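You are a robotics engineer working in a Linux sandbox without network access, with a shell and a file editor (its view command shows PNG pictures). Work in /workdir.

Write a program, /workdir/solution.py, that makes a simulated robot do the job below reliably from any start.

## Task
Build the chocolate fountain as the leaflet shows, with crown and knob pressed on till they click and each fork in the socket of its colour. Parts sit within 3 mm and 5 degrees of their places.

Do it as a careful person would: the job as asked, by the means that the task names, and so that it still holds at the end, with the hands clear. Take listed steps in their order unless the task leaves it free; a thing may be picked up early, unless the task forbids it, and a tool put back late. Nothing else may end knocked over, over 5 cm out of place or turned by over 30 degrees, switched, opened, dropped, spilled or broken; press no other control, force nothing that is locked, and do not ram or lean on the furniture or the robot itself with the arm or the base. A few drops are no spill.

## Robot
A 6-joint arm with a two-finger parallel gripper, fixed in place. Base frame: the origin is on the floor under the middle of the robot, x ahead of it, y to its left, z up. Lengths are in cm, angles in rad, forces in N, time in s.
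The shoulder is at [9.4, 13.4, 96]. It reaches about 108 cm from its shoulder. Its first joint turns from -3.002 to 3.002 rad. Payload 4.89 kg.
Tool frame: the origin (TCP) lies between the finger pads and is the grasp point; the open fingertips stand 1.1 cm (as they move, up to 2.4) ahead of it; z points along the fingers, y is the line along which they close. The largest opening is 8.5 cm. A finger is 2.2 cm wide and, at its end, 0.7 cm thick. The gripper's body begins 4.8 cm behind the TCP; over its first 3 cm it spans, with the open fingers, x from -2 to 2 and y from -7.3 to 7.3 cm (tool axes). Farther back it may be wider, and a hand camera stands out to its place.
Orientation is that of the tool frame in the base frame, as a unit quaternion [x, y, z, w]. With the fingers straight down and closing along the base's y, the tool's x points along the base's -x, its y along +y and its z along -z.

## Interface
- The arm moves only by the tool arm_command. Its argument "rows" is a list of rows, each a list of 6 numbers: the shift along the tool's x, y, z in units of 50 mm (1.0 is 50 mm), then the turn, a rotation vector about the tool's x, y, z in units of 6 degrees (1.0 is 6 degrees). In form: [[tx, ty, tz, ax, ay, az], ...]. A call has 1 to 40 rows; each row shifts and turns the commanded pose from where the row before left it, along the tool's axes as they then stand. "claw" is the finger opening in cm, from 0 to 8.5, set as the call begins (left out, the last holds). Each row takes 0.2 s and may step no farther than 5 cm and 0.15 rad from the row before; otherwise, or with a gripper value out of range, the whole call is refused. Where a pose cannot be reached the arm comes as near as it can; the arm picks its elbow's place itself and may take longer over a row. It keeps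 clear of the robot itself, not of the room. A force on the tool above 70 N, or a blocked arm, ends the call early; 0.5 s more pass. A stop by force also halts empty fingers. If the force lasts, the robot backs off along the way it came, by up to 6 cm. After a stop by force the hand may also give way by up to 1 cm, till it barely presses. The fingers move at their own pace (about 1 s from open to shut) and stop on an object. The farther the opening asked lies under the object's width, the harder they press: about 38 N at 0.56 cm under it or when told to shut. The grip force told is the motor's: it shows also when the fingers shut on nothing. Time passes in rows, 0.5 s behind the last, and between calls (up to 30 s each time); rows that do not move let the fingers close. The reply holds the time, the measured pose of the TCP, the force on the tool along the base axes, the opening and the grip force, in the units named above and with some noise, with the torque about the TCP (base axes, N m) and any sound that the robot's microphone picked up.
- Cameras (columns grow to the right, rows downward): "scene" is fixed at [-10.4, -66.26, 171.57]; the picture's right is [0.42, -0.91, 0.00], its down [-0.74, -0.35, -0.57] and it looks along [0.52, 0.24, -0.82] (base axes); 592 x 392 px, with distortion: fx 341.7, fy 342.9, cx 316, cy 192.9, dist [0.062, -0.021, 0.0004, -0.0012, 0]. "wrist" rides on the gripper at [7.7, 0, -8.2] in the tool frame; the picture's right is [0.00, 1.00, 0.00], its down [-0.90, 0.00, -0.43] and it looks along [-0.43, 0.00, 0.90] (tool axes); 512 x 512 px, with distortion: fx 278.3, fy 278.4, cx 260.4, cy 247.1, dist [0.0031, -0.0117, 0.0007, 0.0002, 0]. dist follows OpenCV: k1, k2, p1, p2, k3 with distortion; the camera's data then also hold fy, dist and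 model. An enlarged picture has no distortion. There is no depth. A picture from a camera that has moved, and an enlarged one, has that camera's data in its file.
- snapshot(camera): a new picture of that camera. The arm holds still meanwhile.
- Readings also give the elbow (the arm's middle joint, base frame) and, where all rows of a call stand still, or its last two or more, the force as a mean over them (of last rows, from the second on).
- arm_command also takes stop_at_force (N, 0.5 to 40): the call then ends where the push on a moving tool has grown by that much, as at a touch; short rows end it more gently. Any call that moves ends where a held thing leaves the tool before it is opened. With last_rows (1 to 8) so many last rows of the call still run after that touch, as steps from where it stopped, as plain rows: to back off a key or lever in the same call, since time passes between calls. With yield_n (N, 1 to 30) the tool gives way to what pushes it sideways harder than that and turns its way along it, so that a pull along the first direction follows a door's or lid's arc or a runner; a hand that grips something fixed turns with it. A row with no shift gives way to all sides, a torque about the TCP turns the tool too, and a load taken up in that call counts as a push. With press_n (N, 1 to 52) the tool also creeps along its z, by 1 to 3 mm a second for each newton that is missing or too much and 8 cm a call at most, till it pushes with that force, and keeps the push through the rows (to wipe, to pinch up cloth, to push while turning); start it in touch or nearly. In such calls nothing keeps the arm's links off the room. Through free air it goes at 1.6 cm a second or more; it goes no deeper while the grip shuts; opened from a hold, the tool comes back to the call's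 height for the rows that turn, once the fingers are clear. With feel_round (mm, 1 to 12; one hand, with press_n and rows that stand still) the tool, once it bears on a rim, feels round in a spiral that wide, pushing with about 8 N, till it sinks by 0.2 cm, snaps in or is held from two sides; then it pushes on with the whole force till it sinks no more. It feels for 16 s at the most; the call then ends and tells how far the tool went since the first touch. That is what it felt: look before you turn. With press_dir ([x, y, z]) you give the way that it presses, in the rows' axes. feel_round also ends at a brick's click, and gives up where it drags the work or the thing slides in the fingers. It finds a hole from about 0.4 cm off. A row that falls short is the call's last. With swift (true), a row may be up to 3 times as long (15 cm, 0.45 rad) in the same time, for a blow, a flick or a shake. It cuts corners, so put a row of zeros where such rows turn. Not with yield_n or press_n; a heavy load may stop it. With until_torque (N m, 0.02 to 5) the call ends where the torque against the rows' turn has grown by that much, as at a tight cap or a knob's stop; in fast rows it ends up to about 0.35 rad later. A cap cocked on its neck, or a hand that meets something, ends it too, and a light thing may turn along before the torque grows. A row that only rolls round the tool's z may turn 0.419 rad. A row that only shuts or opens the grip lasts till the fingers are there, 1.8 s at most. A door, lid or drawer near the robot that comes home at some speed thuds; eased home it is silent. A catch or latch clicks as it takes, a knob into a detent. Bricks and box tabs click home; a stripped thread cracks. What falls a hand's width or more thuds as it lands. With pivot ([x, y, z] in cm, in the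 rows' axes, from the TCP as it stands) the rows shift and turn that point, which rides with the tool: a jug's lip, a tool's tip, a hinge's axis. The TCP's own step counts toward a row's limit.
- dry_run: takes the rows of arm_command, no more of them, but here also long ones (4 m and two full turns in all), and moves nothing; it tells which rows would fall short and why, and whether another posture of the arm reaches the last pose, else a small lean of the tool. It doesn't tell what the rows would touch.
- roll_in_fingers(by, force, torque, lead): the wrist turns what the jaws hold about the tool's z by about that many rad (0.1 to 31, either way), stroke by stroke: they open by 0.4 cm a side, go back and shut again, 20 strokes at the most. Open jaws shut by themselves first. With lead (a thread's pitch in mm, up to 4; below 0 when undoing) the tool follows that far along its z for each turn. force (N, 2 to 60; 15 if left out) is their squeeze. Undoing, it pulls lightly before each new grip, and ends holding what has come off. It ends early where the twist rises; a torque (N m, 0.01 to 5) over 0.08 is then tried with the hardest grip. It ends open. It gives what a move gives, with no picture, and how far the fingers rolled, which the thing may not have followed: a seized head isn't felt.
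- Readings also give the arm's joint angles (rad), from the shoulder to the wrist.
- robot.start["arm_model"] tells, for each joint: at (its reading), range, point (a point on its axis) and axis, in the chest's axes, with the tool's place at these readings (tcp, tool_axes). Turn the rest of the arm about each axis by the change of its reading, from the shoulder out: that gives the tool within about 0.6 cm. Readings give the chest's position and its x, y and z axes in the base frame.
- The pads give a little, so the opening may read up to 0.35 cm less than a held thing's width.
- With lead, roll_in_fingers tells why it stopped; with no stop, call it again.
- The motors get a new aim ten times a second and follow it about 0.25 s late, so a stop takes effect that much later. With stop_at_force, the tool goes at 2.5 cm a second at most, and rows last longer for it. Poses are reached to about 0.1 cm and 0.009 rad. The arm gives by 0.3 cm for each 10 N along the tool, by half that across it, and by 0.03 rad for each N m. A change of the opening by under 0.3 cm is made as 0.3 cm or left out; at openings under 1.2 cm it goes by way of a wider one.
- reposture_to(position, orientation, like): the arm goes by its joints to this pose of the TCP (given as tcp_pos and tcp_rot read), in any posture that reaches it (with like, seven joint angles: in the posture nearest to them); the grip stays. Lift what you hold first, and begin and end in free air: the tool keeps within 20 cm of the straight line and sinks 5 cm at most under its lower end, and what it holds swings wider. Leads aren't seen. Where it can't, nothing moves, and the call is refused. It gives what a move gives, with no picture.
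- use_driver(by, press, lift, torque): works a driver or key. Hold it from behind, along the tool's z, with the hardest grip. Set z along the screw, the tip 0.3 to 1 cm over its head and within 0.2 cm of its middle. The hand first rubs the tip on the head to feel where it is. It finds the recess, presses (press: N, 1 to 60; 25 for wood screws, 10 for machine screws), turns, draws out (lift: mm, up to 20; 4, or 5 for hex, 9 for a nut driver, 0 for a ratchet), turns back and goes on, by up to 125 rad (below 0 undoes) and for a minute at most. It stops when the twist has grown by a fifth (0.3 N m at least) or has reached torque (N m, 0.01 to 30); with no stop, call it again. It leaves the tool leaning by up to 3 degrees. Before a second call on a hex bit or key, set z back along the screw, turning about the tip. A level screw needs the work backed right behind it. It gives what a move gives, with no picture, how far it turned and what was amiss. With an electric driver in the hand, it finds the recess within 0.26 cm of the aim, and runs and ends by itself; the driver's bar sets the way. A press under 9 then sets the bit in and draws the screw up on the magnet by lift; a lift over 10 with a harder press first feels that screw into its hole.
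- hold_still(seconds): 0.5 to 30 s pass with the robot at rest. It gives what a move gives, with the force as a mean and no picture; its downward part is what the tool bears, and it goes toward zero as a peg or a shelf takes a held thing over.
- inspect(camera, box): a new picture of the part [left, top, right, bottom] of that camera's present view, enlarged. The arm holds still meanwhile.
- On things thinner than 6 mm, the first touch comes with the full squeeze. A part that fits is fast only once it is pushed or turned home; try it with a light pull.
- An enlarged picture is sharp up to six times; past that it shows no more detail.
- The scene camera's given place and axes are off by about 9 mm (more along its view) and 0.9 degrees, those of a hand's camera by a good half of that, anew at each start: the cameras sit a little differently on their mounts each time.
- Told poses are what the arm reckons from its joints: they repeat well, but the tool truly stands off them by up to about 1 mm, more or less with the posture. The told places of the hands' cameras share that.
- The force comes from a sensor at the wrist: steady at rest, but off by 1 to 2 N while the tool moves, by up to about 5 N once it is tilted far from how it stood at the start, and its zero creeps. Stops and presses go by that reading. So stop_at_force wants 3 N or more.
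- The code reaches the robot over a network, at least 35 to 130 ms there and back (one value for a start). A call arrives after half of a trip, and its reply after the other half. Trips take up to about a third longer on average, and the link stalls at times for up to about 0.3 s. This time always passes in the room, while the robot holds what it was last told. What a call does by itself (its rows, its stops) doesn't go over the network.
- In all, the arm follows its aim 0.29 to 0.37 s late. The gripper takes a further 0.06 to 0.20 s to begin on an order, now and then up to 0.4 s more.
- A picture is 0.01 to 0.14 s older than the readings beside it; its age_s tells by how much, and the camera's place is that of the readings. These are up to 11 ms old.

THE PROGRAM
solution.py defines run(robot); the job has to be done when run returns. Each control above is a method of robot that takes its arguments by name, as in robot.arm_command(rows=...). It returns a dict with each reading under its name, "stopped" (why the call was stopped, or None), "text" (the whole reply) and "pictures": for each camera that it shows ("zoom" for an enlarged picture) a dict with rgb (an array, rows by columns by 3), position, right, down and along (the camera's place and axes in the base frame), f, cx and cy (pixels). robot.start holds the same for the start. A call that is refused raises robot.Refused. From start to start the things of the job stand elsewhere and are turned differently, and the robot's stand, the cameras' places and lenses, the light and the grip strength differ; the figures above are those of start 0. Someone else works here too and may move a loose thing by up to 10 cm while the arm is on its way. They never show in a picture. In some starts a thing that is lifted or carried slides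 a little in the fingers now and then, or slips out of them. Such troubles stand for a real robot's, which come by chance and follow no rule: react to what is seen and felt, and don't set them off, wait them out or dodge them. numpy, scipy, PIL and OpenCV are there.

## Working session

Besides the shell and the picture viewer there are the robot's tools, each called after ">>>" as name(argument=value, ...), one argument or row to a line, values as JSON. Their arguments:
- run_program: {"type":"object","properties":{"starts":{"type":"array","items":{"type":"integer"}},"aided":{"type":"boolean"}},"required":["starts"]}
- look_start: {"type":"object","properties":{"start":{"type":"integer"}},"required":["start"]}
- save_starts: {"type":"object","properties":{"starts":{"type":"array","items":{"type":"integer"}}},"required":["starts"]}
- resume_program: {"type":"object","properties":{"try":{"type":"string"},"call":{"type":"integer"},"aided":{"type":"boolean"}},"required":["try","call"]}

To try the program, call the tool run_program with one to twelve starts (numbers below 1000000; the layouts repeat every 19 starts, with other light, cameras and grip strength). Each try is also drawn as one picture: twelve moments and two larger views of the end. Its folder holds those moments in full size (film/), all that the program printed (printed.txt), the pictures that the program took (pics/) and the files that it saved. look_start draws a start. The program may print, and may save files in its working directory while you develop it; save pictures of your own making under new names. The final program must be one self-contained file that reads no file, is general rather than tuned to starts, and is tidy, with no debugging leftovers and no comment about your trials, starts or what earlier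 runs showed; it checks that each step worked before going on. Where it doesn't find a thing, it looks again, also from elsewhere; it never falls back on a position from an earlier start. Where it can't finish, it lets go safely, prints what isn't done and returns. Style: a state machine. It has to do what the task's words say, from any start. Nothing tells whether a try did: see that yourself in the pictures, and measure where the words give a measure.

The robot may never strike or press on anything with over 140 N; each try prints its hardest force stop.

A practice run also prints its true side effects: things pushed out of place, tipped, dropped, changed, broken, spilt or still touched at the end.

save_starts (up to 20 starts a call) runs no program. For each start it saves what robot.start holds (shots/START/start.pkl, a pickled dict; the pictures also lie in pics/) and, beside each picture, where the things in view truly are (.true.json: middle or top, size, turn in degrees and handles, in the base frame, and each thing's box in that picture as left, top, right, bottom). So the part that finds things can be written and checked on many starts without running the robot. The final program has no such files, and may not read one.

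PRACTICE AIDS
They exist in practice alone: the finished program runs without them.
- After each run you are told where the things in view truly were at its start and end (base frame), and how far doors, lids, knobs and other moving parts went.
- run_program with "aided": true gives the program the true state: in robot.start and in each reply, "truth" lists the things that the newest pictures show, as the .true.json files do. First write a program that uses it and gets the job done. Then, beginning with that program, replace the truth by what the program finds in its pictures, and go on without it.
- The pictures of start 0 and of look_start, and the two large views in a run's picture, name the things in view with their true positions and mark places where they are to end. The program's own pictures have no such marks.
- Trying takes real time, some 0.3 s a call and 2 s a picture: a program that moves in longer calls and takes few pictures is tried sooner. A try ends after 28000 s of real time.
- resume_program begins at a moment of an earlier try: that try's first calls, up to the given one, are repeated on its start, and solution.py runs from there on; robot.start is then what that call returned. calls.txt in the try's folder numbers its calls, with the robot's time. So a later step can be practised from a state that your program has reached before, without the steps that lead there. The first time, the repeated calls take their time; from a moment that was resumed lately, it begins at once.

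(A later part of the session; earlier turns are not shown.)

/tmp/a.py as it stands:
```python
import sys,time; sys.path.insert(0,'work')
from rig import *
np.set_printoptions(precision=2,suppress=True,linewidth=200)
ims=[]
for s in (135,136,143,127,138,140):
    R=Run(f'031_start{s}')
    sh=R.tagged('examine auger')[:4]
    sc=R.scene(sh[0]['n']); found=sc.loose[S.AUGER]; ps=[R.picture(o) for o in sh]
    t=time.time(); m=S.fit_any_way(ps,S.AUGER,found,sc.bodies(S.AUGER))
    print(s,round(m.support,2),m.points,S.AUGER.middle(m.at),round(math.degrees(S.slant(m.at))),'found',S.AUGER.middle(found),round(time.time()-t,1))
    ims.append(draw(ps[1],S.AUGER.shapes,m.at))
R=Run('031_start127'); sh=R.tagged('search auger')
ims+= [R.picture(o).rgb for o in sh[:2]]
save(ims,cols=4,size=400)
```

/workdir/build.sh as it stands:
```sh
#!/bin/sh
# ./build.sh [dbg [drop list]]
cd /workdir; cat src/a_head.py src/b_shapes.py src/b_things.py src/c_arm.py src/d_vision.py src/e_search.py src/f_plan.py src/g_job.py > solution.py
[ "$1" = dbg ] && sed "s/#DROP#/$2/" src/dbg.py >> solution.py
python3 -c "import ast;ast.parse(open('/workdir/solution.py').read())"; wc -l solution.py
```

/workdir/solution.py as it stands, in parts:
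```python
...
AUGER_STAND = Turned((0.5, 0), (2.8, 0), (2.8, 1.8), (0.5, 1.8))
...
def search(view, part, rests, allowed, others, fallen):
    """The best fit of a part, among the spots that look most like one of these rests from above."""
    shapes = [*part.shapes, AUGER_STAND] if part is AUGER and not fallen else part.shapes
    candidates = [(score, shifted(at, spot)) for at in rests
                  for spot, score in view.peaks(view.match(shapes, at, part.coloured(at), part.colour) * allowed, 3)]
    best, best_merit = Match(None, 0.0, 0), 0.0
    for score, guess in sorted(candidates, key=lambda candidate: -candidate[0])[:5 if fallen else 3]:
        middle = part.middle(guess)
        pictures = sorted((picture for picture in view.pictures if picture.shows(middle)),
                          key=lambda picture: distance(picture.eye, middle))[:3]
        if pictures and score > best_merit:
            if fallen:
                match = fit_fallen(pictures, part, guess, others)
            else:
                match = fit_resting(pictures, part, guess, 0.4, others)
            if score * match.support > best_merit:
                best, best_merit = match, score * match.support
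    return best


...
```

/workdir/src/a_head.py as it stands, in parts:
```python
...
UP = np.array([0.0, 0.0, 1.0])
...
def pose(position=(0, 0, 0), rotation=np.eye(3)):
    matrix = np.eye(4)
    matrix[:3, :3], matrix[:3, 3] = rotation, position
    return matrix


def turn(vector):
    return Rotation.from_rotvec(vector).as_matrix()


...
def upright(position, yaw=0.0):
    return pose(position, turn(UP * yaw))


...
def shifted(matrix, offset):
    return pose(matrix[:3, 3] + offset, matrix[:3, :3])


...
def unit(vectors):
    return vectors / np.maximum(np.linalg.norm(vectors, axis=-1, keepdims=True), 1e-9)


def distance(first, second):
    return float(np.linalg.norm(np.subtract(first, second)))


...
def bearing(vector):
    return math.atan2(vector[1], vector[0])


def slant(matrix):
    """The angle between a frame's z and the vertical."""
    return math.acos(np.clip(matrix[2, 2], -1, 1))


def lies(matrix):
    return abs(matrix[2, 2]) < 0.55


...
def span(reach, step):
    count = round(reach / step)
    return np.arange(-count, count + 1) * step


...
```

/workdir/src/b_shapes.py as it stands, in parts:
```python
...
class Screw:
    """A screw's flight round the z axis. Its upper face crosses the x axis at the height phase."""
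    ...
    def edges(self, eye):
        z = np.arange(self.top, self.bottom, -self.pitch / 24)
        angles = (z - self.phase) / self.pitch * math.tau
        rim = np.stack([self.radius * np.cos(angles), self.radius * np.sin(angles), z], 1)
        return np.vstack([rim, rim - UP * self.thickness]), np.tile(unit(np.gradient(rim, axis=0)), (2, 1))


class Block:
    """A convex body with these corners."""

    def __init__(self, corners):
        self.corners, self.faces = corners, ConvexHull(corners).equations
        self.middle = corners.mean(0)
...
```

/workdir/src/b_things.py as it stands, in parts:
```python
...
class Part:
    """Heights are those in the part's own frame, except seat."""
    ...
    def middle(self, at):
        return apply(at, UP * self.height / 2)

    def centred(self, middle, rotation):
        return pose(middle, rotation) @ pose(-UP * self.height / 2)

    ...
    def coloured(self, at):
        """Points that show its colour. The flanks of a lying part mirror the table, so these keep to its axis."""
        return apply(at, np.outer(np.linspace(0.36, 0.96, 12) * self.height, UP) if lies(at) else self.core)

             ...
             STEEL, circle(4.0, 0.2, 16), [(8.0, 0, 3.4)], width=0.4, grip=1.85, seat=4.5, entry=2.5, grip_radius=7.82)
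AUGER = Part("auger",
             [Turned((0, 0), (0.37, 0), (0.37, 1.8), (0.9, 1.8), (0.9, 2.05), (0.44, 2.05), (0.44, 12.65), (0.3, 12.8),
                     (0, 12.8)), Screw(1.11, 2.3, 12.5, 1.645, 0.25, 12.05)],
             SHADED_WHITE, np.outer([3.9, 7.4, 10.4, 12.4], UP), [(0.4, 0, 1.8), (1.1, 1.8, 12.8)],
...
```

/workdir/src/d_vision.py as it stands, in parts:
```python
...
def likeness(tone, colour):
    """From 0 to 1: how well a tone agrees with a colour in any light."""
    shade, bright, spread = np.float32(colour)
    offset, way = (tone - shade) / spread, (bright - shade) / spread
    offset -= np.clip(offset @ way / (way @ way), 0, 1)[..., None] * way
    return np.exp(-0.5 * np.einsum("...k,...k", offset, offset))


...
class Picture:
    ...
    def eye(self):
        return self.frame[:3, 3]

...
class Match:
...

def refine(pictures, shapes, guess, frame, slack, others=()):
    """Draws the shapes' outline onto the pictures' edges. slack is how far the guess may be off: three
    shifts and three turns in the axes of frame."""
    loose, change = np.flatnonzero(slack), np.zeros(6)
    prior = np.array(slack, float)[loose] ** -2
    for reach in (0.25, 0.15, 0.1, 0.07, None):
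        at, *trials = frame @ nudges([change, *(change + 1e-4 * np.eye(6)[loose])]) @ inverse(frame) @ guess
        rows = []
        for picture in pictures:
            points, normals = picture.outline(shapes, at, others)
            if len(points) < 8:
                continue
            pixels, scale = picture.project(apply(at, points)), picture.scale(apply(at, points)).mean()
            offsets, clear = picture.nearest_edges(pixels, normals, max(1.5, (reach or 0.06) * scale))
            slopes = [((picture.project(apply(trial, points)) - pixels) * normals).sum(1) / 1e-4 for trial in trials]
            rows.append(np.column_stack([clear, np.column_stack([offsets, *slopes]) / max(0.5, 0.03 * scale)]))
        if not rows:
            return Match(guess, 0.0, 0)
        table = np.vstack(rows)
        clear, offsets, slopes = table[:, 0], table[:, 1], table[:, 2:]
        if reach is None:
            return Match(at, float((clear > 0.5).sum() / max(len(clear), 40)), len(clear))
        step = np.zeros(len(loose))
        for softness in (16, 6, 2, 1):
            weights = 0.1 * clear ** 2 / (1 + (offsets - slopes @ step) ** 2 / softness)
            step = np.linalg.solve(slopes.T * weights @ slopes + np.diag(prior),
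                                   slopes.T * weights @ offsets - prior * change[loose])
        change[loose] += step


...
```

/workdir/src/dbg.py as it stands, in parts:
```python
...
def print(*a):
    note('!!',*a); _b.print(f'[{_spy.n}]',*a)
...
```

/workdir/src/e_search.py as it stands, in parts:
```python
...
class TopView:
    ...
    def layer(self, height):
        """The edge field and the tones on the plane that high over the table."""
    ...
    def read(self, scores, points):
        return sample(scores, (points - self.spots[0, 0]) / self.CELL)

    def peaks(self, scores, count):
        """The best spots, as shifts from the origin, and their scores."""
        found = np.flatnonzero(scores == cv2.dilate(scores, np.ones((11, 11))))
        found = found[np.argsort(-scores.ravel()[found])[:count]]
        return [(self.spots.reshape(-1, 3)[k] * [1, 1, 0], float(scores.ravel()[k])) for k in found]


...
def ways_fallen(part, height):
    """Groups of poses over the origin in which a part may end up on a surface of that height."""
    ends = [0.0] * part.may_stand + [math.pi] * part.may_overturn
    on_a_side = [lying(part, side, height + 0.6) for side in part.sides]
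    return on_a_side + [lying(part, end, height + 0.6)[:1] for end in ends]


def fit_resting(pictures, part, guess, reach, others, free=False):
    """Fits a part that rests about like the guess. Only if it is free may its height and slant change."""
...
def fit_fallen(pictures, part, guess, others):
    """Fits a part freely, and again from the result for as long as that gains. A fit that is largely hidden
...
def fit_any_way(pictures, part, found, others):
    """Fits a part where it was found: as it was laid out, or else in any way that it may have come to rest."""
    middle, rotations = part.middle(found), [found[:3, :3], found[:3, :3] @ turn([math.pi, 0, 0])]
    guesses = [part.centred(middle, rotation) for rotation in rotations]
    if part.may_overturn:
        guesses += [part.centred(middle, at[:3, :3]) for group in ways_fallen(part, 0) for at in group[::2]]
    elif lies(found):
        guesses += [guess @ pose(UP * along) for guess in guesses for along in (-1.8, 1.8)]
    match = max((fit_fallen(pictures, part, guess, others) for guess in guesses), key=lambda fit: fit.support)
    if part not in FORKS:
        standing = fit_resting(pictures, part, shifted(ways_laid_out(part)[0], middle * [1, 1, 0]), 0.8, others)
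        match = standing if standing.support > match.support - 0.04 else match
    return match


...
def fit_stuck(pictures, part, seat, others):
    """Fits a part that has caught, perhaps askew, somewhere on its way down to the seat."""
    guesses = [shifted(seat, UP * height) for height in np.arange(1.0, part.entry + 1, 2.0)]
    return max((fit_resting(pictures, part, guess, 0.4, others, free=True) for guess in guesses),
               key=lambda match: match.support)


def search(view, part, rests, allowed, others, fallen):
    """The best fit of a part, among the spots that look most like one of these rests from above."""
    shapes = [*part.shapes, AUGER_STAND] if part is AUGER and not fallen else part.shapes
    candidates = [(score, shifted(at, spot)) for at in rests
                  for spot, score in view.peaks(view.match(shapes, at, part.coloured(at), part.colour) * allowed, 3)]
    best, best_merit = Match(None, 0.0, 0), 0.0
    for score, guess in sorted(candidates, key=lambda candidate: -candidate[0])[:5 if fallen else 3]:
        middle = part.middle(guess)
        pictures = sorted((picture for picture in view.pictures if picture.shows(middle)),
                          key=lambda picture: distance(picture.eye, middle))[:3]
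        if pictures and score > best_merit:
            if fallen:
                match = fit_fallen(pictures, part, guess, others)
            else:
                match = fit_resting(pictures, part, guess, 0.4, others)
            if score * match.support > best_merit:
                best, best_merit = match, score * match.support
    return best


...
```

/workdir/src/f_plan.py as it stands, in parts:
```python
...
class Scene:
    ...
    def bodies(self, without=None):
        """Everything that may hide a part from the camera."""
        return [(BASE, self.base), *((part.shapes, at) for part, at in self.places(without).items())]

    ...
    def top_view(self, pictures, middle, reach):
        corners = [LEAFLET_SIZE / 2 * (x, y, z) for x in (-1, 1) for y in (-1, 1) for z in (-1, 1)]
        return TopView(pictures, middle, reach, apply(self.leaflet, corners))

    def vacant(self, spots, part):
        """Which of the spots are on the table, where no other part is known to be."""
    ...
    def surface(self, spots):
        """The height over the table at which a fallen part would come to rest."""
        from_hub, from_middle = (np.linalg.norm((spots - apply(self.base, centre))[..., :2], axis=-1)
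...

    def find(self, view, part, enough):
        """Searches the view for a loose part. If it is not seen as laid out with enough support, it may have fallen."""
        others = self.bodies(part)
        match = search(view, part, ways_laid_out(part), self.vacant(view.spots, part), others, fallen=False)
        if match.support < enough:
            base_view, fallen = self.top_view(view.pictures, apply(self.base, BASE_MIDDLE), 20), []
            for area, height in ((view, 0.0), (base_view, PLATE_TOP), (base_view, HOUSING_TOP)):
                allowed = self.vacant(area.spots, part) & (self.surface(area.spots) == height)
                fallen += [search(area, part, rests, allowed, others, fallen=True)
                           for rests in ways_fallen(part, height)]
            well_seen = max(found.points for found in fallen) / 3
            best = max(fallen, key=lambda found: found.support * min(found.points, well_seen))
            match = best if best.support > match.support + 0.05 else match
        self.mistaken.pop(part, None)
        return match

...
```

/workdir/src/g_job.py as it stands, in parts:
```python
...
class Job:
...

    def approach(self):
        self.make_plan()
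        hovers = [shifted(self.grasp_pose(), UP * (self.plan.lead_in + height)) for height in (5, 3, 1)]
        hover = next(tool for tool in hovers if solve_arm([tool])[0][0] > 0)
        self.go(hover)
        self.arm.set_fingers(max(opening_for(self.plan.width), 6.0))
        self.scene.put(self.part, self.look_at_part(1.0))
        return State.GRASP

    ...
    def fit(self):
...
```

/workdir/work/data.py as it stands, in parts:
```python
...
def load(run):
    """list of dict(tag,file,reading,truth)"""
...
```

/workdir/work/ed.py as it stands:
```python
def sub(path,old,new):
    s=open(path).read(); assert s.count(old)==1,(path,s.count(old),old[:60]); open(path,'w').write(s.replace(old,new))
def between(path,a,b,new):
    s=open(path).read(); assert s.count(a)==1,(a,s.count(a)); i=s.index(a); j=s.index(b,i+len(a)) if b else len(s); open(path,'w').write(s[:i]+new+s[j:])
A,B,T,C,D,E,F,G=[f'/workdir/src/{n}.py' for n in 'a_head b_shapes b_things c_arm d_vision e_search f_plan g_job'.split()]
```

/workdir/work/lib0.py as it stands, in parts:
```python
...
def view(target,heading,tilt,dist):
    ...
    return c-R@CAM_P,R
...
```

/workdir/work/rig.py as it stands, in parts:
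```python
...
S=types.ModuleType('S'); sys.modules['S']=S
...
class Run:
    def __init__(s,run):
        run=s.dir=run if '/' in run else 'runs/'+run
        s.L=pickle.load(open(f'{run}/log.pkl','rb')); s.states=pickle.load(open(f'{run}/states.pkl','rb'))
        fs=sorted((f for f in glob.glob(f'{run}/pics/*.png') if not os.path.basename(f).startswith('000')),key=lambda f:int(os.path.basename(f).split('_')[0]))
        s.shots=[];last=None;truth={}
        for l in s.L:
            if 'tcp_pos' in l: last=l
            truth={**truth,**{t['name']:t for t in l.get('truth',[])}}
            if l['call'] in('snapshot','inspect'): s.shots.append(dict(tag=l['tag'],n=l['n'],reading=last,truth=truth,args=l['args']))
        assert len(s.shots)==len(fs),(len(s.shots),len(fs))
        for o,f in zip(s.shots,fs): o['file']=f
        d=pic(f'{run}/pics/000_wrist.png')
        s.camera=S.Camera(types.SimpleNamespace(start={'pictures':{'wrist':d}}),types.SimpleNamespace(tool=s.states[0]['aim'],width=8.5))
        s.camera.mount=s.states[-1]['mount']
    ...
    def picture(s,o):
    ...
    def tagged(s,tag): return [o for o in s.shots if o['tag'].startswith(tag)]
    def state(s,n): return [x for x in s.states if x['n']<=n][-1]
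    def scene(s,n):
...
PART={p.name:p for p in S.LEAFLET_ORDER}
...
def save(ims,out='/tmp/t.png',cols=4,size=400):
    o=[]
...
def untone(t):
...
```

View /tmp/t.png

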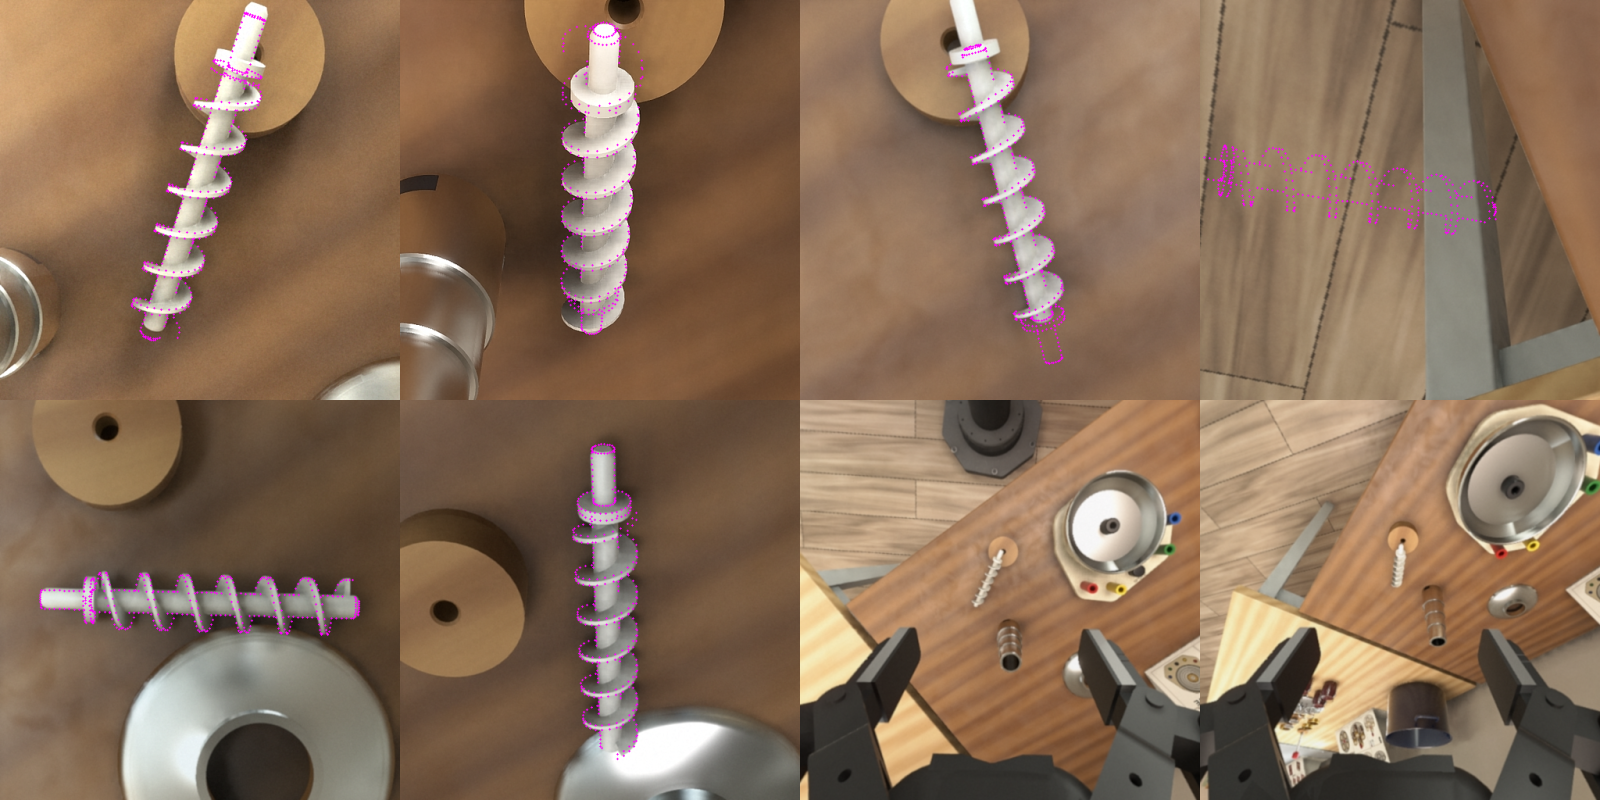

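```bash
cd /workdir && cat > /tmp/e.py <<'E'
import sys; sys.path.insert(0,'work')
from ed import *
sub(E,'''    guesses = [part.centred(middle, rotation) for rotation in rotations]
    if part.may_overturn:
        guesses += [part.centred(middle, at[:3, :3]) for group in ways_fallen(part, 0) for at in group[::2]]
    elif lies(found):
        guesses += [guess @ pose(UP * along) for guess in guesses for along in (-1.8, 1.8)]
    match = max((fit_fallen(pictures, part, guess, others) for guess in guesses), key=lambda fit: fit.support)
''','''    if part.may_overturn:
        rotations += [at[:3, :3] for group in ways_fallen(part, 0) for at in group[::2]]
    match = best_of(fit_fallen(pictures, part, part.centred(middle, rotation), others) for rotation in rotations)
    if part is AUGER:
        guesses = [match.at @ alike for alike in FLIGHT.look_alikes()]
        match = best_of(refine(pictures, part.shapes, at, at, [0.1, 0.1, 0.1, 0.02, 0.02, 0.4], others) for at in guesses)
''')
sub(E,'''    return max((fit_resting(pictures, part, guess, 0.4, others, free=True) for guess in guesses),
               key=lambda match: match.support)
''','''    return best_of(fit_resting(pictures, part, guess, 0.4, others, free=True) for guess in guesses)
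''')
sub(D,'''def refine(pictures''','''def best_of(matches):
    return max(matches, key=lambda match: match.support)


def refine(pictures''')
sub(B,'''        return np.vstack([rim, rim - UP * self.thickness]), np.tile(unit(np.gradient(rim, axis=0)), (2, 1))
''','''        return np.vstack([rim, rim - UP * self.thickness]), np.tile(unit(np.gradient(rim, axis=0)), (2, 1))

    def look_alikes(self):
        """Poses that differ only at the ends: screwed along the axis, and also end for end."""
        pivot = self.phase - self.thickness / 2 - 3 * self.pitch
        return [way @ upright(UP * along, along / self.pitch * math.tau)
                for way in (pose(), pose(UP * 2 * pivot, turn([math.pi, 0, 0]))) for along in span(2.7, 0.3)]
''')
sub(T,'''AUGER = Part("auger",''','''FLIGHT = Screw(radius=1.11, bottom=2.3, top=12.5, pitch=1.645, thickness=0.25, phase=12.05)
AUGER = Part("auger",''')
sub(T,'''Screw(1.11, 2.3, 12.5, 1.645, 0.25, 12.05)]''','''FLIGHT]''')
sub(E,'''    best, best_merit = Match(None, 0.0, 0), 0.0
    for score, guess in sorted(candidates, key=lambda candidate: -candidate[0])[:5 if fallen else 3]:
''','''    shortlist = []
    for score, guess in sorted(candidates, key=lambda candidate: -candidate[0]):
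        if sum(distance(part.middle(guess), part.middle(other)) < 6 for _, other in shortlist) < 3:
            shortlist.append((score, guess))
    best, best_merit = Match(None, 0.0, 0), 0.0
    for score, guess in shortlist[:8 if fallen else 3]:
''')
E
python /tmp/e.py; python /tmp/a.py; cat > work/refind.py <<'E'
"""regression: SEARCH of parts that had fallen, against the pose that EXAMINE then gave"""
import sys,time; sys.path.insert(0,'work')
from rig import *
np.set_printoptions(precision=1,suppress=True,linewidth=200)
k=int(sys.argv[1]); jobs=[]
for d in sorted(glob.glob('runs/02[0-9]_*')+glob.glob('runs/03*')):
    if not os.path.exists(d+'/states.pkl'): continue
    st=pickle.load(open(d+'/states.pkl','rb'))
    for i,a in enumerate(st[:-2]):
        if a['state']=='search':
            nxt=next((b for b in st[i+1:] if b['state'] in('approach','search','park')),None)
            if nxt and nxt['state']=='approach' and nxt['part']==a['part'] and S.slant(nxt['loose'][a['part']])>0.3 and a['part'] in sys.argv[2:]: jobs.append((d,a,st[i+1]['n'],nxt['loose'][a['part']]))
            elif d.endswith('031_start127') and a['part'] in sys.argv[2:]: jobs.append((d,a,st[i+1]['n'],S.AUGER.centred([14.7,-64,76.6],np.eye(3))))
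for d,a,n1,true in jobs[k::2]:
    R=Run(d); part=PART[a['part']]; sc=R.scene(a['n']); ps=[R.picture(o) for o in R.shots if a['n']<o['n']<=n1]
    last=part.middle(sc.loose.pop(part)); t=time.time()
    m=sc.find(sc.top_view(ps,last,24),part,0.85)
    print(d[5:],part.name,round(m.support,2),m.points,'err',round(S.distance(part.middle(m.at),part.middle(true)),1),round(time.time()-t),flush=True)
E
(OMP_NUM_THREADS=1 timeout 500 python work/refind.py 0 auger column > /tmp/r0.txt 2>&1 &  OMP_NUM_THREADS=1 timeout 500 python work/refind.py 1 auger column > /tmp/r1.txt 2>&1; wait); cat /tmp/r0.txt /tmp/r1.txt
```

```text
135 0.74 1450 [ 31.73 -51.05  76.83] 107 found [ 31.46 -52.63  76.22] 14.2
136 0.68 1404 [ 28.12 -72.26  76.54] 105 found [ 28.33 -73.85  76.08] 16.9
143 0.68 1483 [ 32.73 -52.13  76.79] 107 found [ 33.44 -53.9   76.11] 13.5
127 0.15 1241 [ -7.92 -59.7   77.47] 96 found [ -8.84 -62.95  75.96] 13.4
138 0.63 1549 [ 33.34 -60.33  75.14] 89 found [ 33.4  -60.28  75.23] 15.8
140 0.62 1551 [ 23.28 -58.02  75.17] 90 found [ 23.23 -58.09  75.18] 15.9
Still running in the background as job /tmp/bash_jobs.1000/c3ed64134865 (pid 16372).
```

View /tmp/t.png

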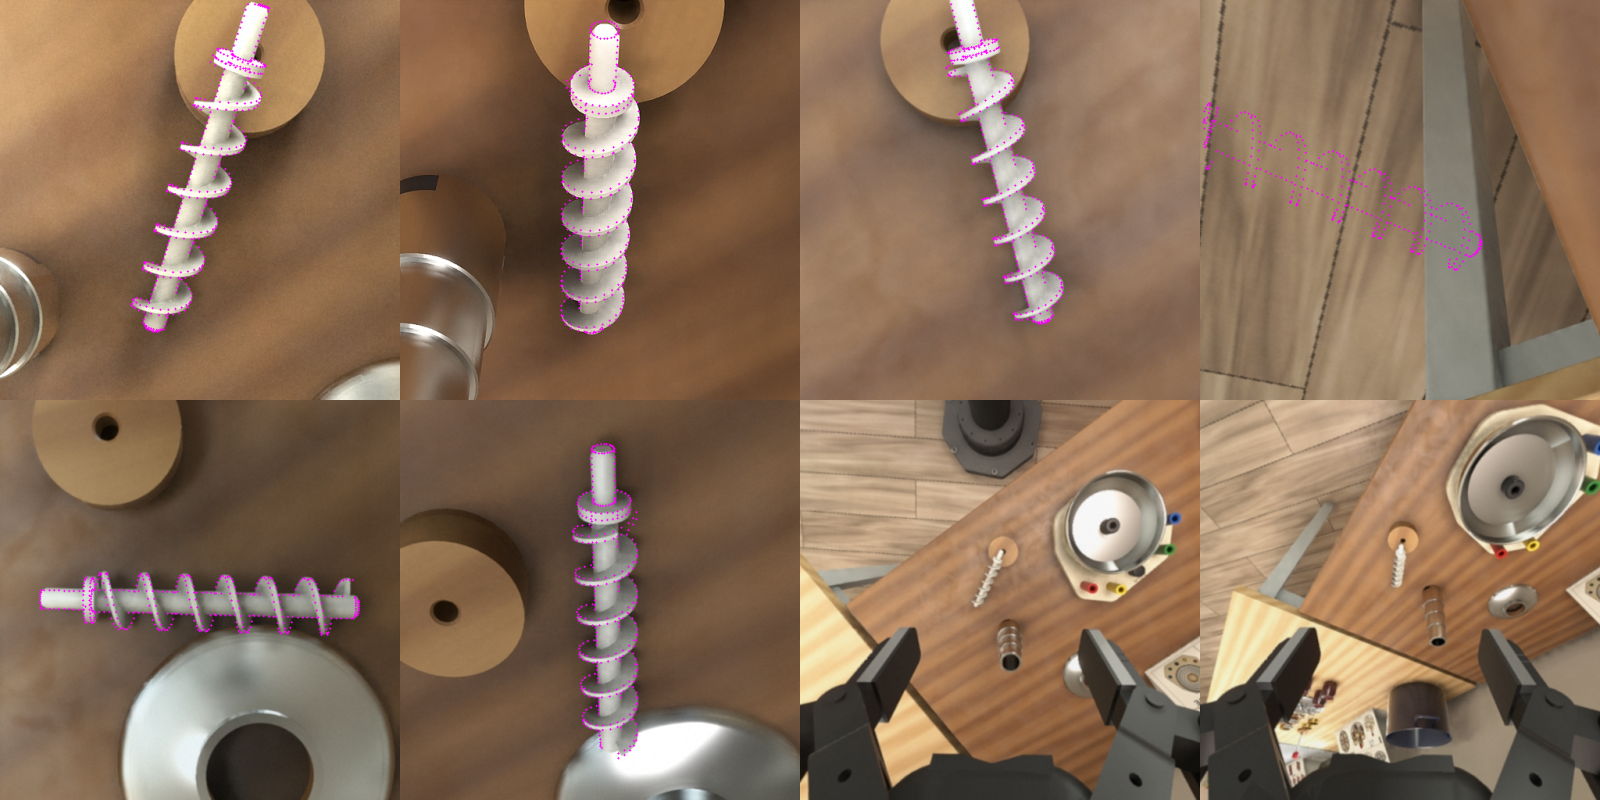

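```bash
sleep 20; cat /tmp/r0.txt /tmp/r1.txt
```

```text
021_start48 column 0.57 1061 err 0.2 40
021_start48 column 0.53 959 err 0.5 42
021_start48 column 0.54 955 err 0.5 46
021_start48 column 0.55 956 err 0.5 41
021_start54 column 0.53 315 err 31.0 15
022_start48 column 0.55 1062 err 0.4 46
022_start48 column 0.58 1018 err 0.3 44
022_start48 column 0.58 1007 err 0.1 41
022_start48 column 0.57 1007 err 0.1 39
022_start48 column 0.58 1009 err 0.0 35
022_start48 column 0.58 1008 err 0.1 41
022_start56 column 0.49 382 err 21.7 14
022_start56 column 0.48 383 err 21.3 13
022_start56 column 0.62 383 err 21.3 14
022_start56 column 0.52 383 err 21.6 13
021_start48 column 0.57 959 err 0.2 43
021_start48 column 0.53 954 err 0.6 39
021_start48 column 0.57 959 err 0.2 42
021_start54 column 0.46 1064 err 0.2 25
021_start54 column 0.46 1017 err 0.3 16
022_start48 column 0.59 387 err 19.5 38
022_start48 column 0.58 1008 err 0.1 38
022_start48 column 0.58 1008 err 0.1 40
022_start48 column 0.59 1009 err 0.1 42
022_start48 column 0.58 1018 err 0.2 40
022_start56 column 0.45 1077 err 0.7 17
022_start56 column 0.5 379 err 21.7 16
022_start56 column 0.56 380 err 21.4 14
022_start56 column 0.61 382 err 21.4 13
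023_start56 column 0.5 1003 err 0.4 19
028_start119 column 0.46 1116 err 1.0 30
```

```bash
cd /workdir && cat > /tmp/e.py <<'E'
import sys; sys.path.insert(0,'work')
from ed import *
sub(E,'''                match = fit_fallen(pictures, part, guess, others)
            else:''','''                match = fit_fallen(pictures, part, guess, others)
                match.support *= 1.0 if len(pictures) > 1 else 0.65  # so free a fit is easily fooled by one picture
            else:''')
sub(F,'''            well_seen = max(found.points for found in fallen) / 3
            best = max(fallen, key=lambda found: found.support * min(found.points, well_seen))
''','''            best = best_of(fallen)
''')
s=open('work/refind.py').read()
s=s.replace("for d,a,n1,true in jobs[k::2]:","seen={}\nfor j in jobs: seen.setdefault((j[0],j[1]['part']),[]).append(j)\njobs=[j for v in seen.values() for j in (v[:2] if 'start48' not in v[0][0] else v[:1])]\nfor d,a,n1,true in jobs[k::2]:")
open('work/refind.py','w').write(s)
E
python /tmp/e.py; (OMP_NUM_THREADS=1 timeout 1500 python work/refind.py 0 auger column crown knob "blue fork" "green fork" "red fork" "yellow fork" "small tier" > /tmp/r0.txt 2>&1 &  OMP_NUM_THREADS=1 timeout 1500 python work/refind.py 1 auger column crown knob "blue fork" "green fork" "red fork" "yellow fork" "small tier" > /tmp/r1.txt 2>&1; wait); echo done
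```

```text
done
```

```bash
cat /tmp/r0.txt /tmp/r1.txt | sort | awk '{e=$(NF-1); if (e>1.5) print "BAD",$0; else n++} END{print n,"good"}'; grep -h "031_" /tmp/r0.txt /tmp/r1.txt
```

```text
BAD 020_start54 knob 0.57 160 err 4.5 9
BAD 021_start51 knob 0.53 106 err 12.5 3
BAD 024_start54 knob 0.42 242 err 2.5 4
BAD 031_start127 auger 0.39 1216 err 21.4 69
56 good
031_start135 auger 0.55 1057 err 0.1 60
031_start138 auger 0.54 1209 err 0.1 53
031_start139 auger 0.48 1200 err 0.2 66
031_start143 auger 0.46 1105 err 0.2 59
031_start127 auger 0.39 1216 err 21.4 69
031_start136 auger 0.53 1099 err 0.0 81
031_start138 auger 0.56 1191 err 0.1 37
031_start140 auger 0.56 1189 err 0.1 52
031_start144 auger 0.53 1177 err 0.1 61
```

```bash
cd /workdir && cat > /tmp/a.py <<'E'
import sys,time; sys.path.insert(0,'work')
from rig import *
np.set_printoptions(precision=2,suppress=True,linewidth=200)
R=Run('031_start127'); sh=R.tagged('search auger')[:3]; sc=R.scene(sh[0]['n']); ps=[R.picture(o) for o in sh]; part=S.AUGER
last=part.middle(sc.loose.pop(part)); view=sc.top_view(ps,last,24)
allowed=sc.vacant(view.spots,part)
rests=S.ways_fallen(part,0)[0]
c=[(score,S.shifted(at,spot)) for at in rests for spot,score in view.peaks(view.match(part.shapes,at,part.coloured(at),part.colour)*allowed,3)]
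c.sort(key=lambda x:-x[0])
for s,at in c[:8]: print(round(s,3),part.middle(at),round(math.degrees(S.bearing(at[:3,2]))))
near=[(k,s,at) for k,(s,at) in enumerate(c) if S.distance(part.middle(at)[:2],[14.7,-64])<3][:3]
for k,s,at in near:
    m=S.fit_fallen(ps,part,at,sc.bodies(part)); print(k,round(s,3),part.middle(at),round(math.degrees(S.bearing(at[:3,2]))),m.support,part.middle(m.at))
print(sc.table,sc.half_table)
E
python /tmp/a.py
```

```text
0.112 [ 35.86 -44.24  75.7 ] -90
0.106 [ 36.36 -44.24  75.7 ] -100
0.105 [ 35.11 -44.24  75.7 ] -110
0.102 [ 39.61 -57.99  75.7 ] 90
0.1 [ 37.36 -44.49  75.7 ] -110
0.099 [ 34.61 -45.74  75.7 ] -110
0.099 [ 30.86 -54.99  75.7 ] 40
0.098 [ 35.86 -45.99  75.7 ] -100
[[  0.71   0.71   0.    52.12]
 [ -0.71   0.71   0.   -57.88]
 [  0.     0.     1.    74.  ]
 [  0.     0.     0.     1.  ]] [35.36 71.06]
```

```bash
cd /workdir && cat > /tmp/a.py <<'E'
import sys,time; sys.path.insert(0,'work')
from rig import *
np.set_printoptions(precision=2,suppress=True,linewidth=200)
part=S.AUGER; ims=[]
for run,true in (('031_start127',(14.7,-64)),('031_start143',(32.7,-52.1)),('031_start139',None)):
  R=Run(run); sh=R.tagged('search auger')[:3]; sc=R.scene(sh[0]['n']); ps=[R.picture(o) for o in sh]
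  if true is None: true=part.middle(R.state(R.tagged('approach auger')[-1]['n']).__getitem__('loose')['auger'])[:2]
  last=part.middle(sc.loose.pop(part)); view=sc.top_view(ps,last,24)
  allowed=sc.vacant(view.spots,part)&(sc.surface(view.spots)==0)
  rests=S.ways_fallen(part,0)[0]
  ims.append(untone(view.layer(1.5)[1])); ims.append(np.uint8(255*S.likeness(view.layer(1.5)[1],part.colour)))
  for name,shapes in (('all',part.shapes),('shaft',part.shapes[:1])):
    c=[(score,S.shifted(at,spot)) for at in rests for spot,score in view.peaks(view.match(shapes,at,part.coloured(at),part.colour)*allowed,3)]
    c.sort(key=lambda x:-x[0])
    print(run,name,'top',round(c[0][0],3),part.middle(c[0][1]),'near',[(k,round(s,3)) for k,(s,at) in enumerate(c) if S.distance(part.middle(at)[:2],true)<3][:3])
save(ims,cols=6,size=260)
E
python /tmp/a.py
```

```text
031_start127 all top 0.094 [  8.61 -44.74  75.7 ] near []
031_start127 shaft top 0.346 [ 14.36 -65.74  75.7 ] near [(0, 0.346), (1, 0.317), (2, 0.311)]
031_start143 all top 0.079 [ 33.23 -54.02  75.7 ] near [(0, 0.079), (1, 0.061), (20, 0.051)]
031_start143 shaft top 0.26 [ 33.23 -53.77  75.7 ] near [(0, 0.26), (1, 0.26), (3, 0.216)]
031_start139 all top 0.099 [ -5.84 -69.77  75.7 ] near [(0, 0.099), (1, 0.091), (2, 0.086)]
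031_start139 shaft top 0.433 [ -6.09 -69.02  75.7 ] near [(0, 0.433), (1, 0.396), (2, 0.393)]
```

View /tmp/t.png

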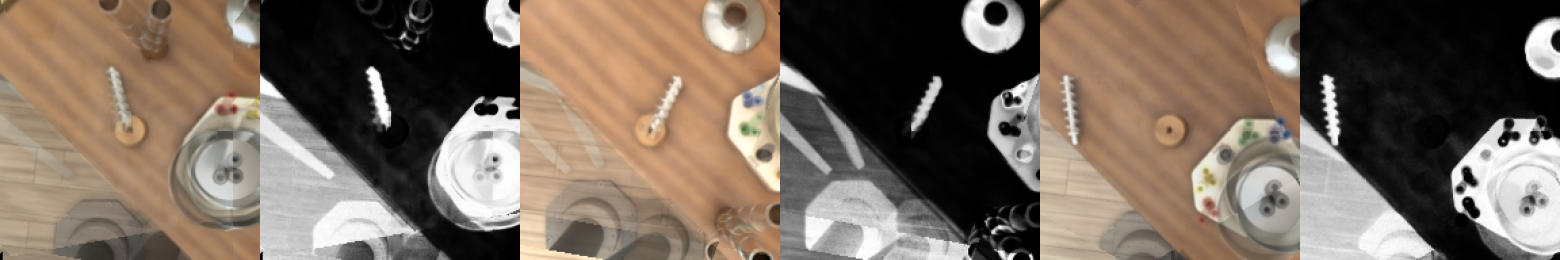

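```bash
cd /workdir && cat > /tmp/e.py <<'E'
import sys; sys.path.insert(0,'work')
from ed import *
sub(E,'''    shapes = [*part.shapes, AUGER_STAND] if part is AUGER and not fallen else part.shapes
''','''    shapes = part.shapes
    if part is AUGER:  # where it lies, its flight is only a blur in the top view
        shapes = shapes[:1] if fallen else [*shapes, AUGER_STAND]
''')
sub(E,'''        guesses = [match.at @ alike for alike in FLIGHT.look_alikes()]
        match = best_of(refine(pictures, part.shapes, at, at, [0.1, 0.1, 0.1, 0.02, 0.02, 0.4], others) for at in guesses)
''','''        guesses, slack = [match.at @ alike for alike in FLIGHT.look_alikes()], [0.1, 0.1, 0.1, 0.02, 0.02, 0.4]
        match = best_of(refine(pictures, part.shapes, guess, guess, slack, others) for guess in guesses)
''')
E
python /tmp/e.py && ./build.sh && awk 'length>120' solution.py; ./build.sh dbg "DROP=[('auger',6,0.4)]" && python -c "import ast;ast.parse(open('solution.py').read())"; cp -r src old/src_032
```

```text
1834 solution.py
1913 solution.py
```

>>> run_program(
  starts=[127,135,136,143,145],
)

```text
start 127: the program ran to its end; ended at 1028 s after 547 calls; force stops 0; side effects: none; picture: runs/032_start127/film.png
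truly, at the start (base frame, cm): fountain base middle [35.8, -52.5, 77.5], turned 53.0 degrees; fountain basin middle [62.0, -44.8, 75.7], turned -54.0 degrees; auger middle [16.6, -58.3, 81.0], turned -113.0 degrees; fountain column middle [20.7, -74.1, 81.1], turned 85.0 degrees; large tier middle [40.0, -80.7, 75.2], turned -40.0 degrees; medium tier middle [83.1, -31.1, 75.2], turned -19.0 degrees; small tier middle [90.5, -18.4, 75.2], turned -27.0 degrees; green dipping fork middle [60.0, -21.8, 76.0], turned -162.0 degrees; red dipping fork middle [56.2, -23.0, 76.0], turned -162.0 degrees; blue dipping fork middle [52.4, -24.2, 76.0], turned -162.0 degrees; yellow dipping fork middle [48.5, -25.5, 76.0], turned -162.0 degrees; fountain crown middle [75.3, -11.5, 75.1], turned -143.0 degrees; speed knob middle [72.2, -17.3, 74.9], turned 55.0 degrees; fork rest middle [54.3, -23.8, 74.9], turned -162.0 degrees
truly, at the end (base frame, cm): fountain base middle [35.8, -52.5, 77.5], turned 53.0 degrees; fountain basin middle [33.6, -50.9, 80.2], turned -63.0 degrees; auger middle [33.7, -50.8, 85.6], turned 68.0 degrees; fountain column middle [33.6, -50.8, 85.9], turned 49.0 degrees; large tier middle [33.7, -50.8, 83.8], turned -39.0 degrees; medium tier middle [33.7, -50.8, 87.0], turned -71.0 degrees; small tier middle [33.6, -50.8, 90.0], turned -79.0 degrees; green dipping fork middle [44.9, -52.7, 81.7], turned -111.0 degrees; red dipping fork middle [33.5, -61.8, 81.7], turned 148.0 degrees; blue dipping fork middle [44.2, -47.6, 81.7], turned -81.0 degrees; yellow dipping fork middle [38.6, -61.0, 81.7], turned -113.0 degrees; fountain crown middle [33.6, -50.8, 93.3], turned 164.0 degrees; speed knob middle [42.0, -57.2, 76.9], turned -82.0 degrees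; fork rest middle [54.1, -23.9, 74.9], turned -162.0 degrees
[109] auger, carry: TEST DROP
[144] auger, grasp: the fingers meet something on their way down
[207] column, align: it can't be made out in the fingers
[212] column, align: it can't be made out in the fingers
[265] medium tier, carry: it slipped out of the fingers
[348] crown, carry: it slipped out of the fingers
[547] The fountain is built.

start 135: the program ran to its end; ended at 721 s after 426 calls; force stops 0; side effects: none; picture: runs/032_start135/film.png
truly, at the start (base frame, cm): fountain base middle [54.2, -41.9, 77.5], turned -30.0 degrees; fountain basin middle [72.3, -28.2, 75.7], turned -133.0 degrees; auger middle [32.7, -46.2, 81.0], turned -114.0 degrees; fountain column middle [24.5, -57.3, 81.1], turned 165.0 degrees; large tier middle [43.1, -62.3, 75.2], turned -139.0 degrees; medium tier middle [88.0, -20.3, 75.2], turned -155.0 degrees; small tier middle [96.8, -3.2, 75.2], turned 112.0 degrees; green dipping fork middle [68.9, -9.7, 76.0], turned -133.0 degrees; red dipping fork middle [66.2, -12.6, 76.0], turned -133.0 degrees; blue dipping fork middle [63.5, -15.5, 76.0], turned -133.0 degrees; yellow dipping fork middle [60.6, -18.6, 76.0], turned -133.0 degrees; fountain crown middle [93.4, 8.4, 75.1], turned 50.0 degrees; speed knob middle [45.7, -21.6, 74.9], turned 70.0 degrees; fork rest middle [64.9, -14.3, 74.9], turned -133.0 degrees; auger stand middle [32.7, -46.2, 75.2], turned -114.0 degrees
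truly, at the end (base frame, cm): fountain base middle [54.2, -41.9, 77.5], turned -30.0 degrees; fountain basin middle [55.5, -39.5, 80.2], turned -143.0 degrees; auger middle [55.5, -39.6, 85.6], turned -55.0 degrees; fountain column middle [55.5, -39.7, 85.9], turned -150.0 degrees; large tier middle [55.5, -39.7, 83.8], turned -129.0 degrees; medium tier middle [55.6, -39.6, 87.0], turned 176.0 degrees; small tier middle [55.6, -39.7, 90.0], turned 72.0 degrees; green dipping fork middle [55.2, -50.9, 81.7], turned 166.0 degrees; red dipping fork middle [44.6, -40.8, 81.7], turned 86.0 degrees; blue dipping fork middle [60.0, -49.5, 81.7], turned 167.0 degrees; yellow dipping fork middle [46.0, -45.8, 81.7], turned 145.0 degrees; fountain crown middle [55.5, -39.7, 93.3], turned 0.0 degrees; speed knob middle [50.3, -48.7, 76.9], turned 57.0 degrees; auger stand middle [32.7, -46.2, 75.2], turned -114.0 degrees
[39] knob, grasp: it is not where it was seen
[142] auger, carry: TEST DROP
[426] The fountain is built.

start 136: the program ran to its end; ended at 416 s after 183 calls; force stops 0; side effects: none; picture: runs/032_start136/film.png
truly, at the start (base frame, cm): fountain base middle [41.3, -55.8, 77.5], turned -135.0 degrees; fountain basin middle [69.1, -46.5, 75.7], turned -113.0 degrees; auger middle [27.8, -66.3, 81.0], turned -99.0 degrees; fountain column middle [23.1, -76.0, 81.1], turned -39.0 degrees; large tier middle [50.0, -84.5, 75.2], turned 167.0 degrees; medium tier middle [83.0, -33.5, 75.2], turned -90.0 degrees; small tier middle [97.9, -24.2, 75.2], turned 2.0 degrees; green dipping fork middle [58.3, -26.5, 76.0], turned -156.0 degrees; red dipping fork middle [54.6, -28.1, 76.0], turned -156.0 degrees; blue dipping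 fork middle [51.0, -29.8, 76.0], turned -156.0 degrees; yellow dipping fork middle [47.2, -31.5, 76.0], turned -156.0 degrees; fountain crown middle [67.9, -10.5, 75.1], turned 4.0 degrees; speed knob middle [80.4, -7.8, 74.9], turned 146.0 degrees; auger stand middle [27.8, -66.3, 75.2], turned -99.0 degrees; fork rest middle [52.8, -29.2, 74.9], turned -156.0 degrees
truly, at the end (base frame, cm): fountain base middle [41.4, -55.8, 77.5], turned -135.0 degrees; fountain basin middle [43.3, -57.7, 80.2], turned -138.0 degrees; auger middle [28.1, -72.0, 76.6], turned 133.0 degrees; fountain column middle [23.1, -76.0, 81.1], turned -39.0 degrees; large tier middle [50.0, -84.5, 75.2], turned 167.0 degrees; medium tier middle [83.0, -33.5, 75.2], turned -90.0 degrees; small tier middle [97.9, -24.2, 75.2], turned 2.0 degrees; green dipping fork middle [58.3, -26.5, 76.0], turned -156.0 degrees; red dipping fork middle [54.6, -28.1, 76.0], turned -156.0 degrees; blue dipping fork middle [51.0, -29.8, 76.0], turned -156.0 degrees; yellow dipping fork middle [47.2, -31.5, 76.0], turned -156.0 degrees; fountain crown middle [67.9, -10.5, 75.1], turned 4.0 degrees; speed knob middle [35.9, -50.2, 76.9], turned 76.0 degrees; fork rest middle [52.8, -29.2, 74.9], turned -156.0 degrees
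[110] auger, carry: TEST DROP
[180] The auger is nowhere to be seen.
[183] Not done: auger, column, large tier, medium tier, small tier, crown, blue fork, green fork, yellow fork, red fork.

start 143: the program ran to its end; ended at 727 s after 427 calls; force stops 0; side effects: none; picture: runs/032_start143/film.png
truly, at the start (base frame, cm): fountain base middle [56.4, -48.2, 77.5], turned -129.0 degrees; fountain basin middle [79.5, -35.2, 75.7], turned -137.0 degrees; auger middle [30.1, -47.8, 81.0], turned -138.0 degrees; fountain column middle [44.7, -30.7, 81.1], turned 13.0 degrees; large tier middle [45.5, -68.6, 75.2], turned 145.0 degrees; medium tier middle [91.3, -20.5, 75.2], turned -59.0 degrees; small tier middle [107.7, -15.8, 75.2], turned 64.0 degrees; green dipping fork middle [69.9, -19.6, 76.0], turned -165.0 degrees; red dipping fork middle [66.0, -20.7, 76.0], turned -165.0 degrees; blue dipping fork middle [62.2, -21.7, 76.0], turned -165.0 degrees; yellow dipping fork middle [58.2, -22.7, 76.0], turned -165.0 degrees; fountain crown middle [86.2, 1.0, 75.1], turned -118.0 degrees; speed knob middle [79.8, -13.5, 74.9], turned 40.0 degrees; fork rest middle [64.1, -21.4, 74.9], turned -165.0 degrees
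truly, at the end (base frame, cm): fountain base middle [56.4, -48.2, 77.5], turned -129.0 degrees; fountain basin middle [58.5, -49.9, 80.2], turned -158.0 degrees; auger middle [58.4, -49.9, 85.6], turned 84.0 degrees; fountain column middle [58.5, -49.9, 85.9], turned -8.0 degrees; large tier middle [58.4, -49.9, 83.8], turned 163.0 degrees; medium tier middle [58.5, -50.0, 87.0], turned -73.0 degrees; small tier middle [58.5, -50.0, 90.0], turned 19.0 degrees; green dipping fork middle [47.4, -47.6, 81.7], turned 47.0 degrees; red dipping fork middle [59.1, -39.0, 81.7], turned -35.0 degrees; blue dipping fork middle [47.9, -52.8, 81.7], turned 135.0 degrees; yellow dipping fork middle [54.0, -39.5, 81.7], turned 33.0 degrees; fountain crown middle [58.5, -49.9, 93.3], turned -158.0 degrees; speed knob middle [50.3, -43.3, 76.9], turned -30.0 degrees; auger stand middle [30.1, -47.8, 75.2], turned -138.0 degrees
[111] auger, carry: TEST DROP
[219] medium tier, carry: it slipped out of the fingers
[427] The fountain is built.

start 145: the program ran to its end; ended at 1701 s after 696 calls; force stops 0; side effects: none; picture: runs/032_start145/film.png
truly, at the start (base frame, cm): fountain base middle [48.5, -43.5, 77.5], turned 134.0 degrees; fountain basin middle [69.5, -54.6, 75.7], turned -127.0 degrees; auger middle [55.2, -59.7, 81.0], turned -126.0 degrees; fountain column middle [28.9, -67.0, 81.1], turned -39.0 degrees; large tier middle [37.0, -76.2, 75.2], turned 59.0 degrees; medium tier middle [89.7, -38.9, 75.2], turned 94.0 degrees; small tier middle [92.5, -17.1, 75.2], turned -146.0 degrees; green dipping fork middle [77.2, -19.0, 76.0], turned -144.0 degrees; red dipping fork middle [73.9, -21.4, 76.0], turned -144.0 degrees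; blue dipping fork middle [70.7, -23.7, 76.0], turned -144.0 degrees; yellow dipping fork middle [67.3, -26.1, 76.0], turned -144.0 degrees; fountain crown middle [100.7, -8.8, 75.1], turned 67.0 degrees; speed knob middle [78.2, -30.7, 74.9], turned 153.0 degrees
truly, at the end (base frame, cm): fountain base middle [48.5, -43.5, 77.5], turned 134.0 degrees; fountain basin middle [46.7, -45.3, 80.2], turned -134.0 degrees; auger middle [59.1, -64.9, 76.5], turned -153.0 degrees; fountain column middle [28.9, -67.0, 81.1], turned -39.0 degrees; large tier middle [37.0, -76.2, 75.2], turned 59.0 degrees; medium tier middle [89.7, -38.9, 75.2], turned 94.0 degrees; small tier middle [92.5, -17.1, 75.2], turned -146.0 degrees; green dipping fork middle [77.2, -19.0, 76.0], turned -144.0 degrees; red dipping fork middle [73.9, -21.4, 76.0], turned -144.0 degrees; blue dipping fork middle [70.7, -23.7, 76.0], turned -144.0 degrees; yellow dipping fork middle [67.3, -26.1, 76.0], turned -144.0 degrees; fountain crown middle [100.7, -8.8, 75.1], turned 67.0 degrees; speed knob middle [54.1, -38.0, 76.9], turned 97.0 degrees
[108] auger, carry: TEST DROP
[171] auger, examine: it is not where it was seen
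[223] auger, examine: it is not where it was seen
[275] auger, examine: it is not where it was seen
[327] auger, examine: it is not where it was seen
[379] auger, examine: it is not where it was seen
[431] auger, examine: it is not where it was seen
[483] auger, examine: it is not where it was seen
[535] auger, examine: it is not where it was seen
[587] auger, examine: it is not where it was seen
[639] auger, examine: it is not where it was seen
[691] auger, examine: it is not where it was seen
[696] Not done: auger, column, large tier, medium tier, small tier, crown, blue fork, green fork, yellow fork, red fork.
```

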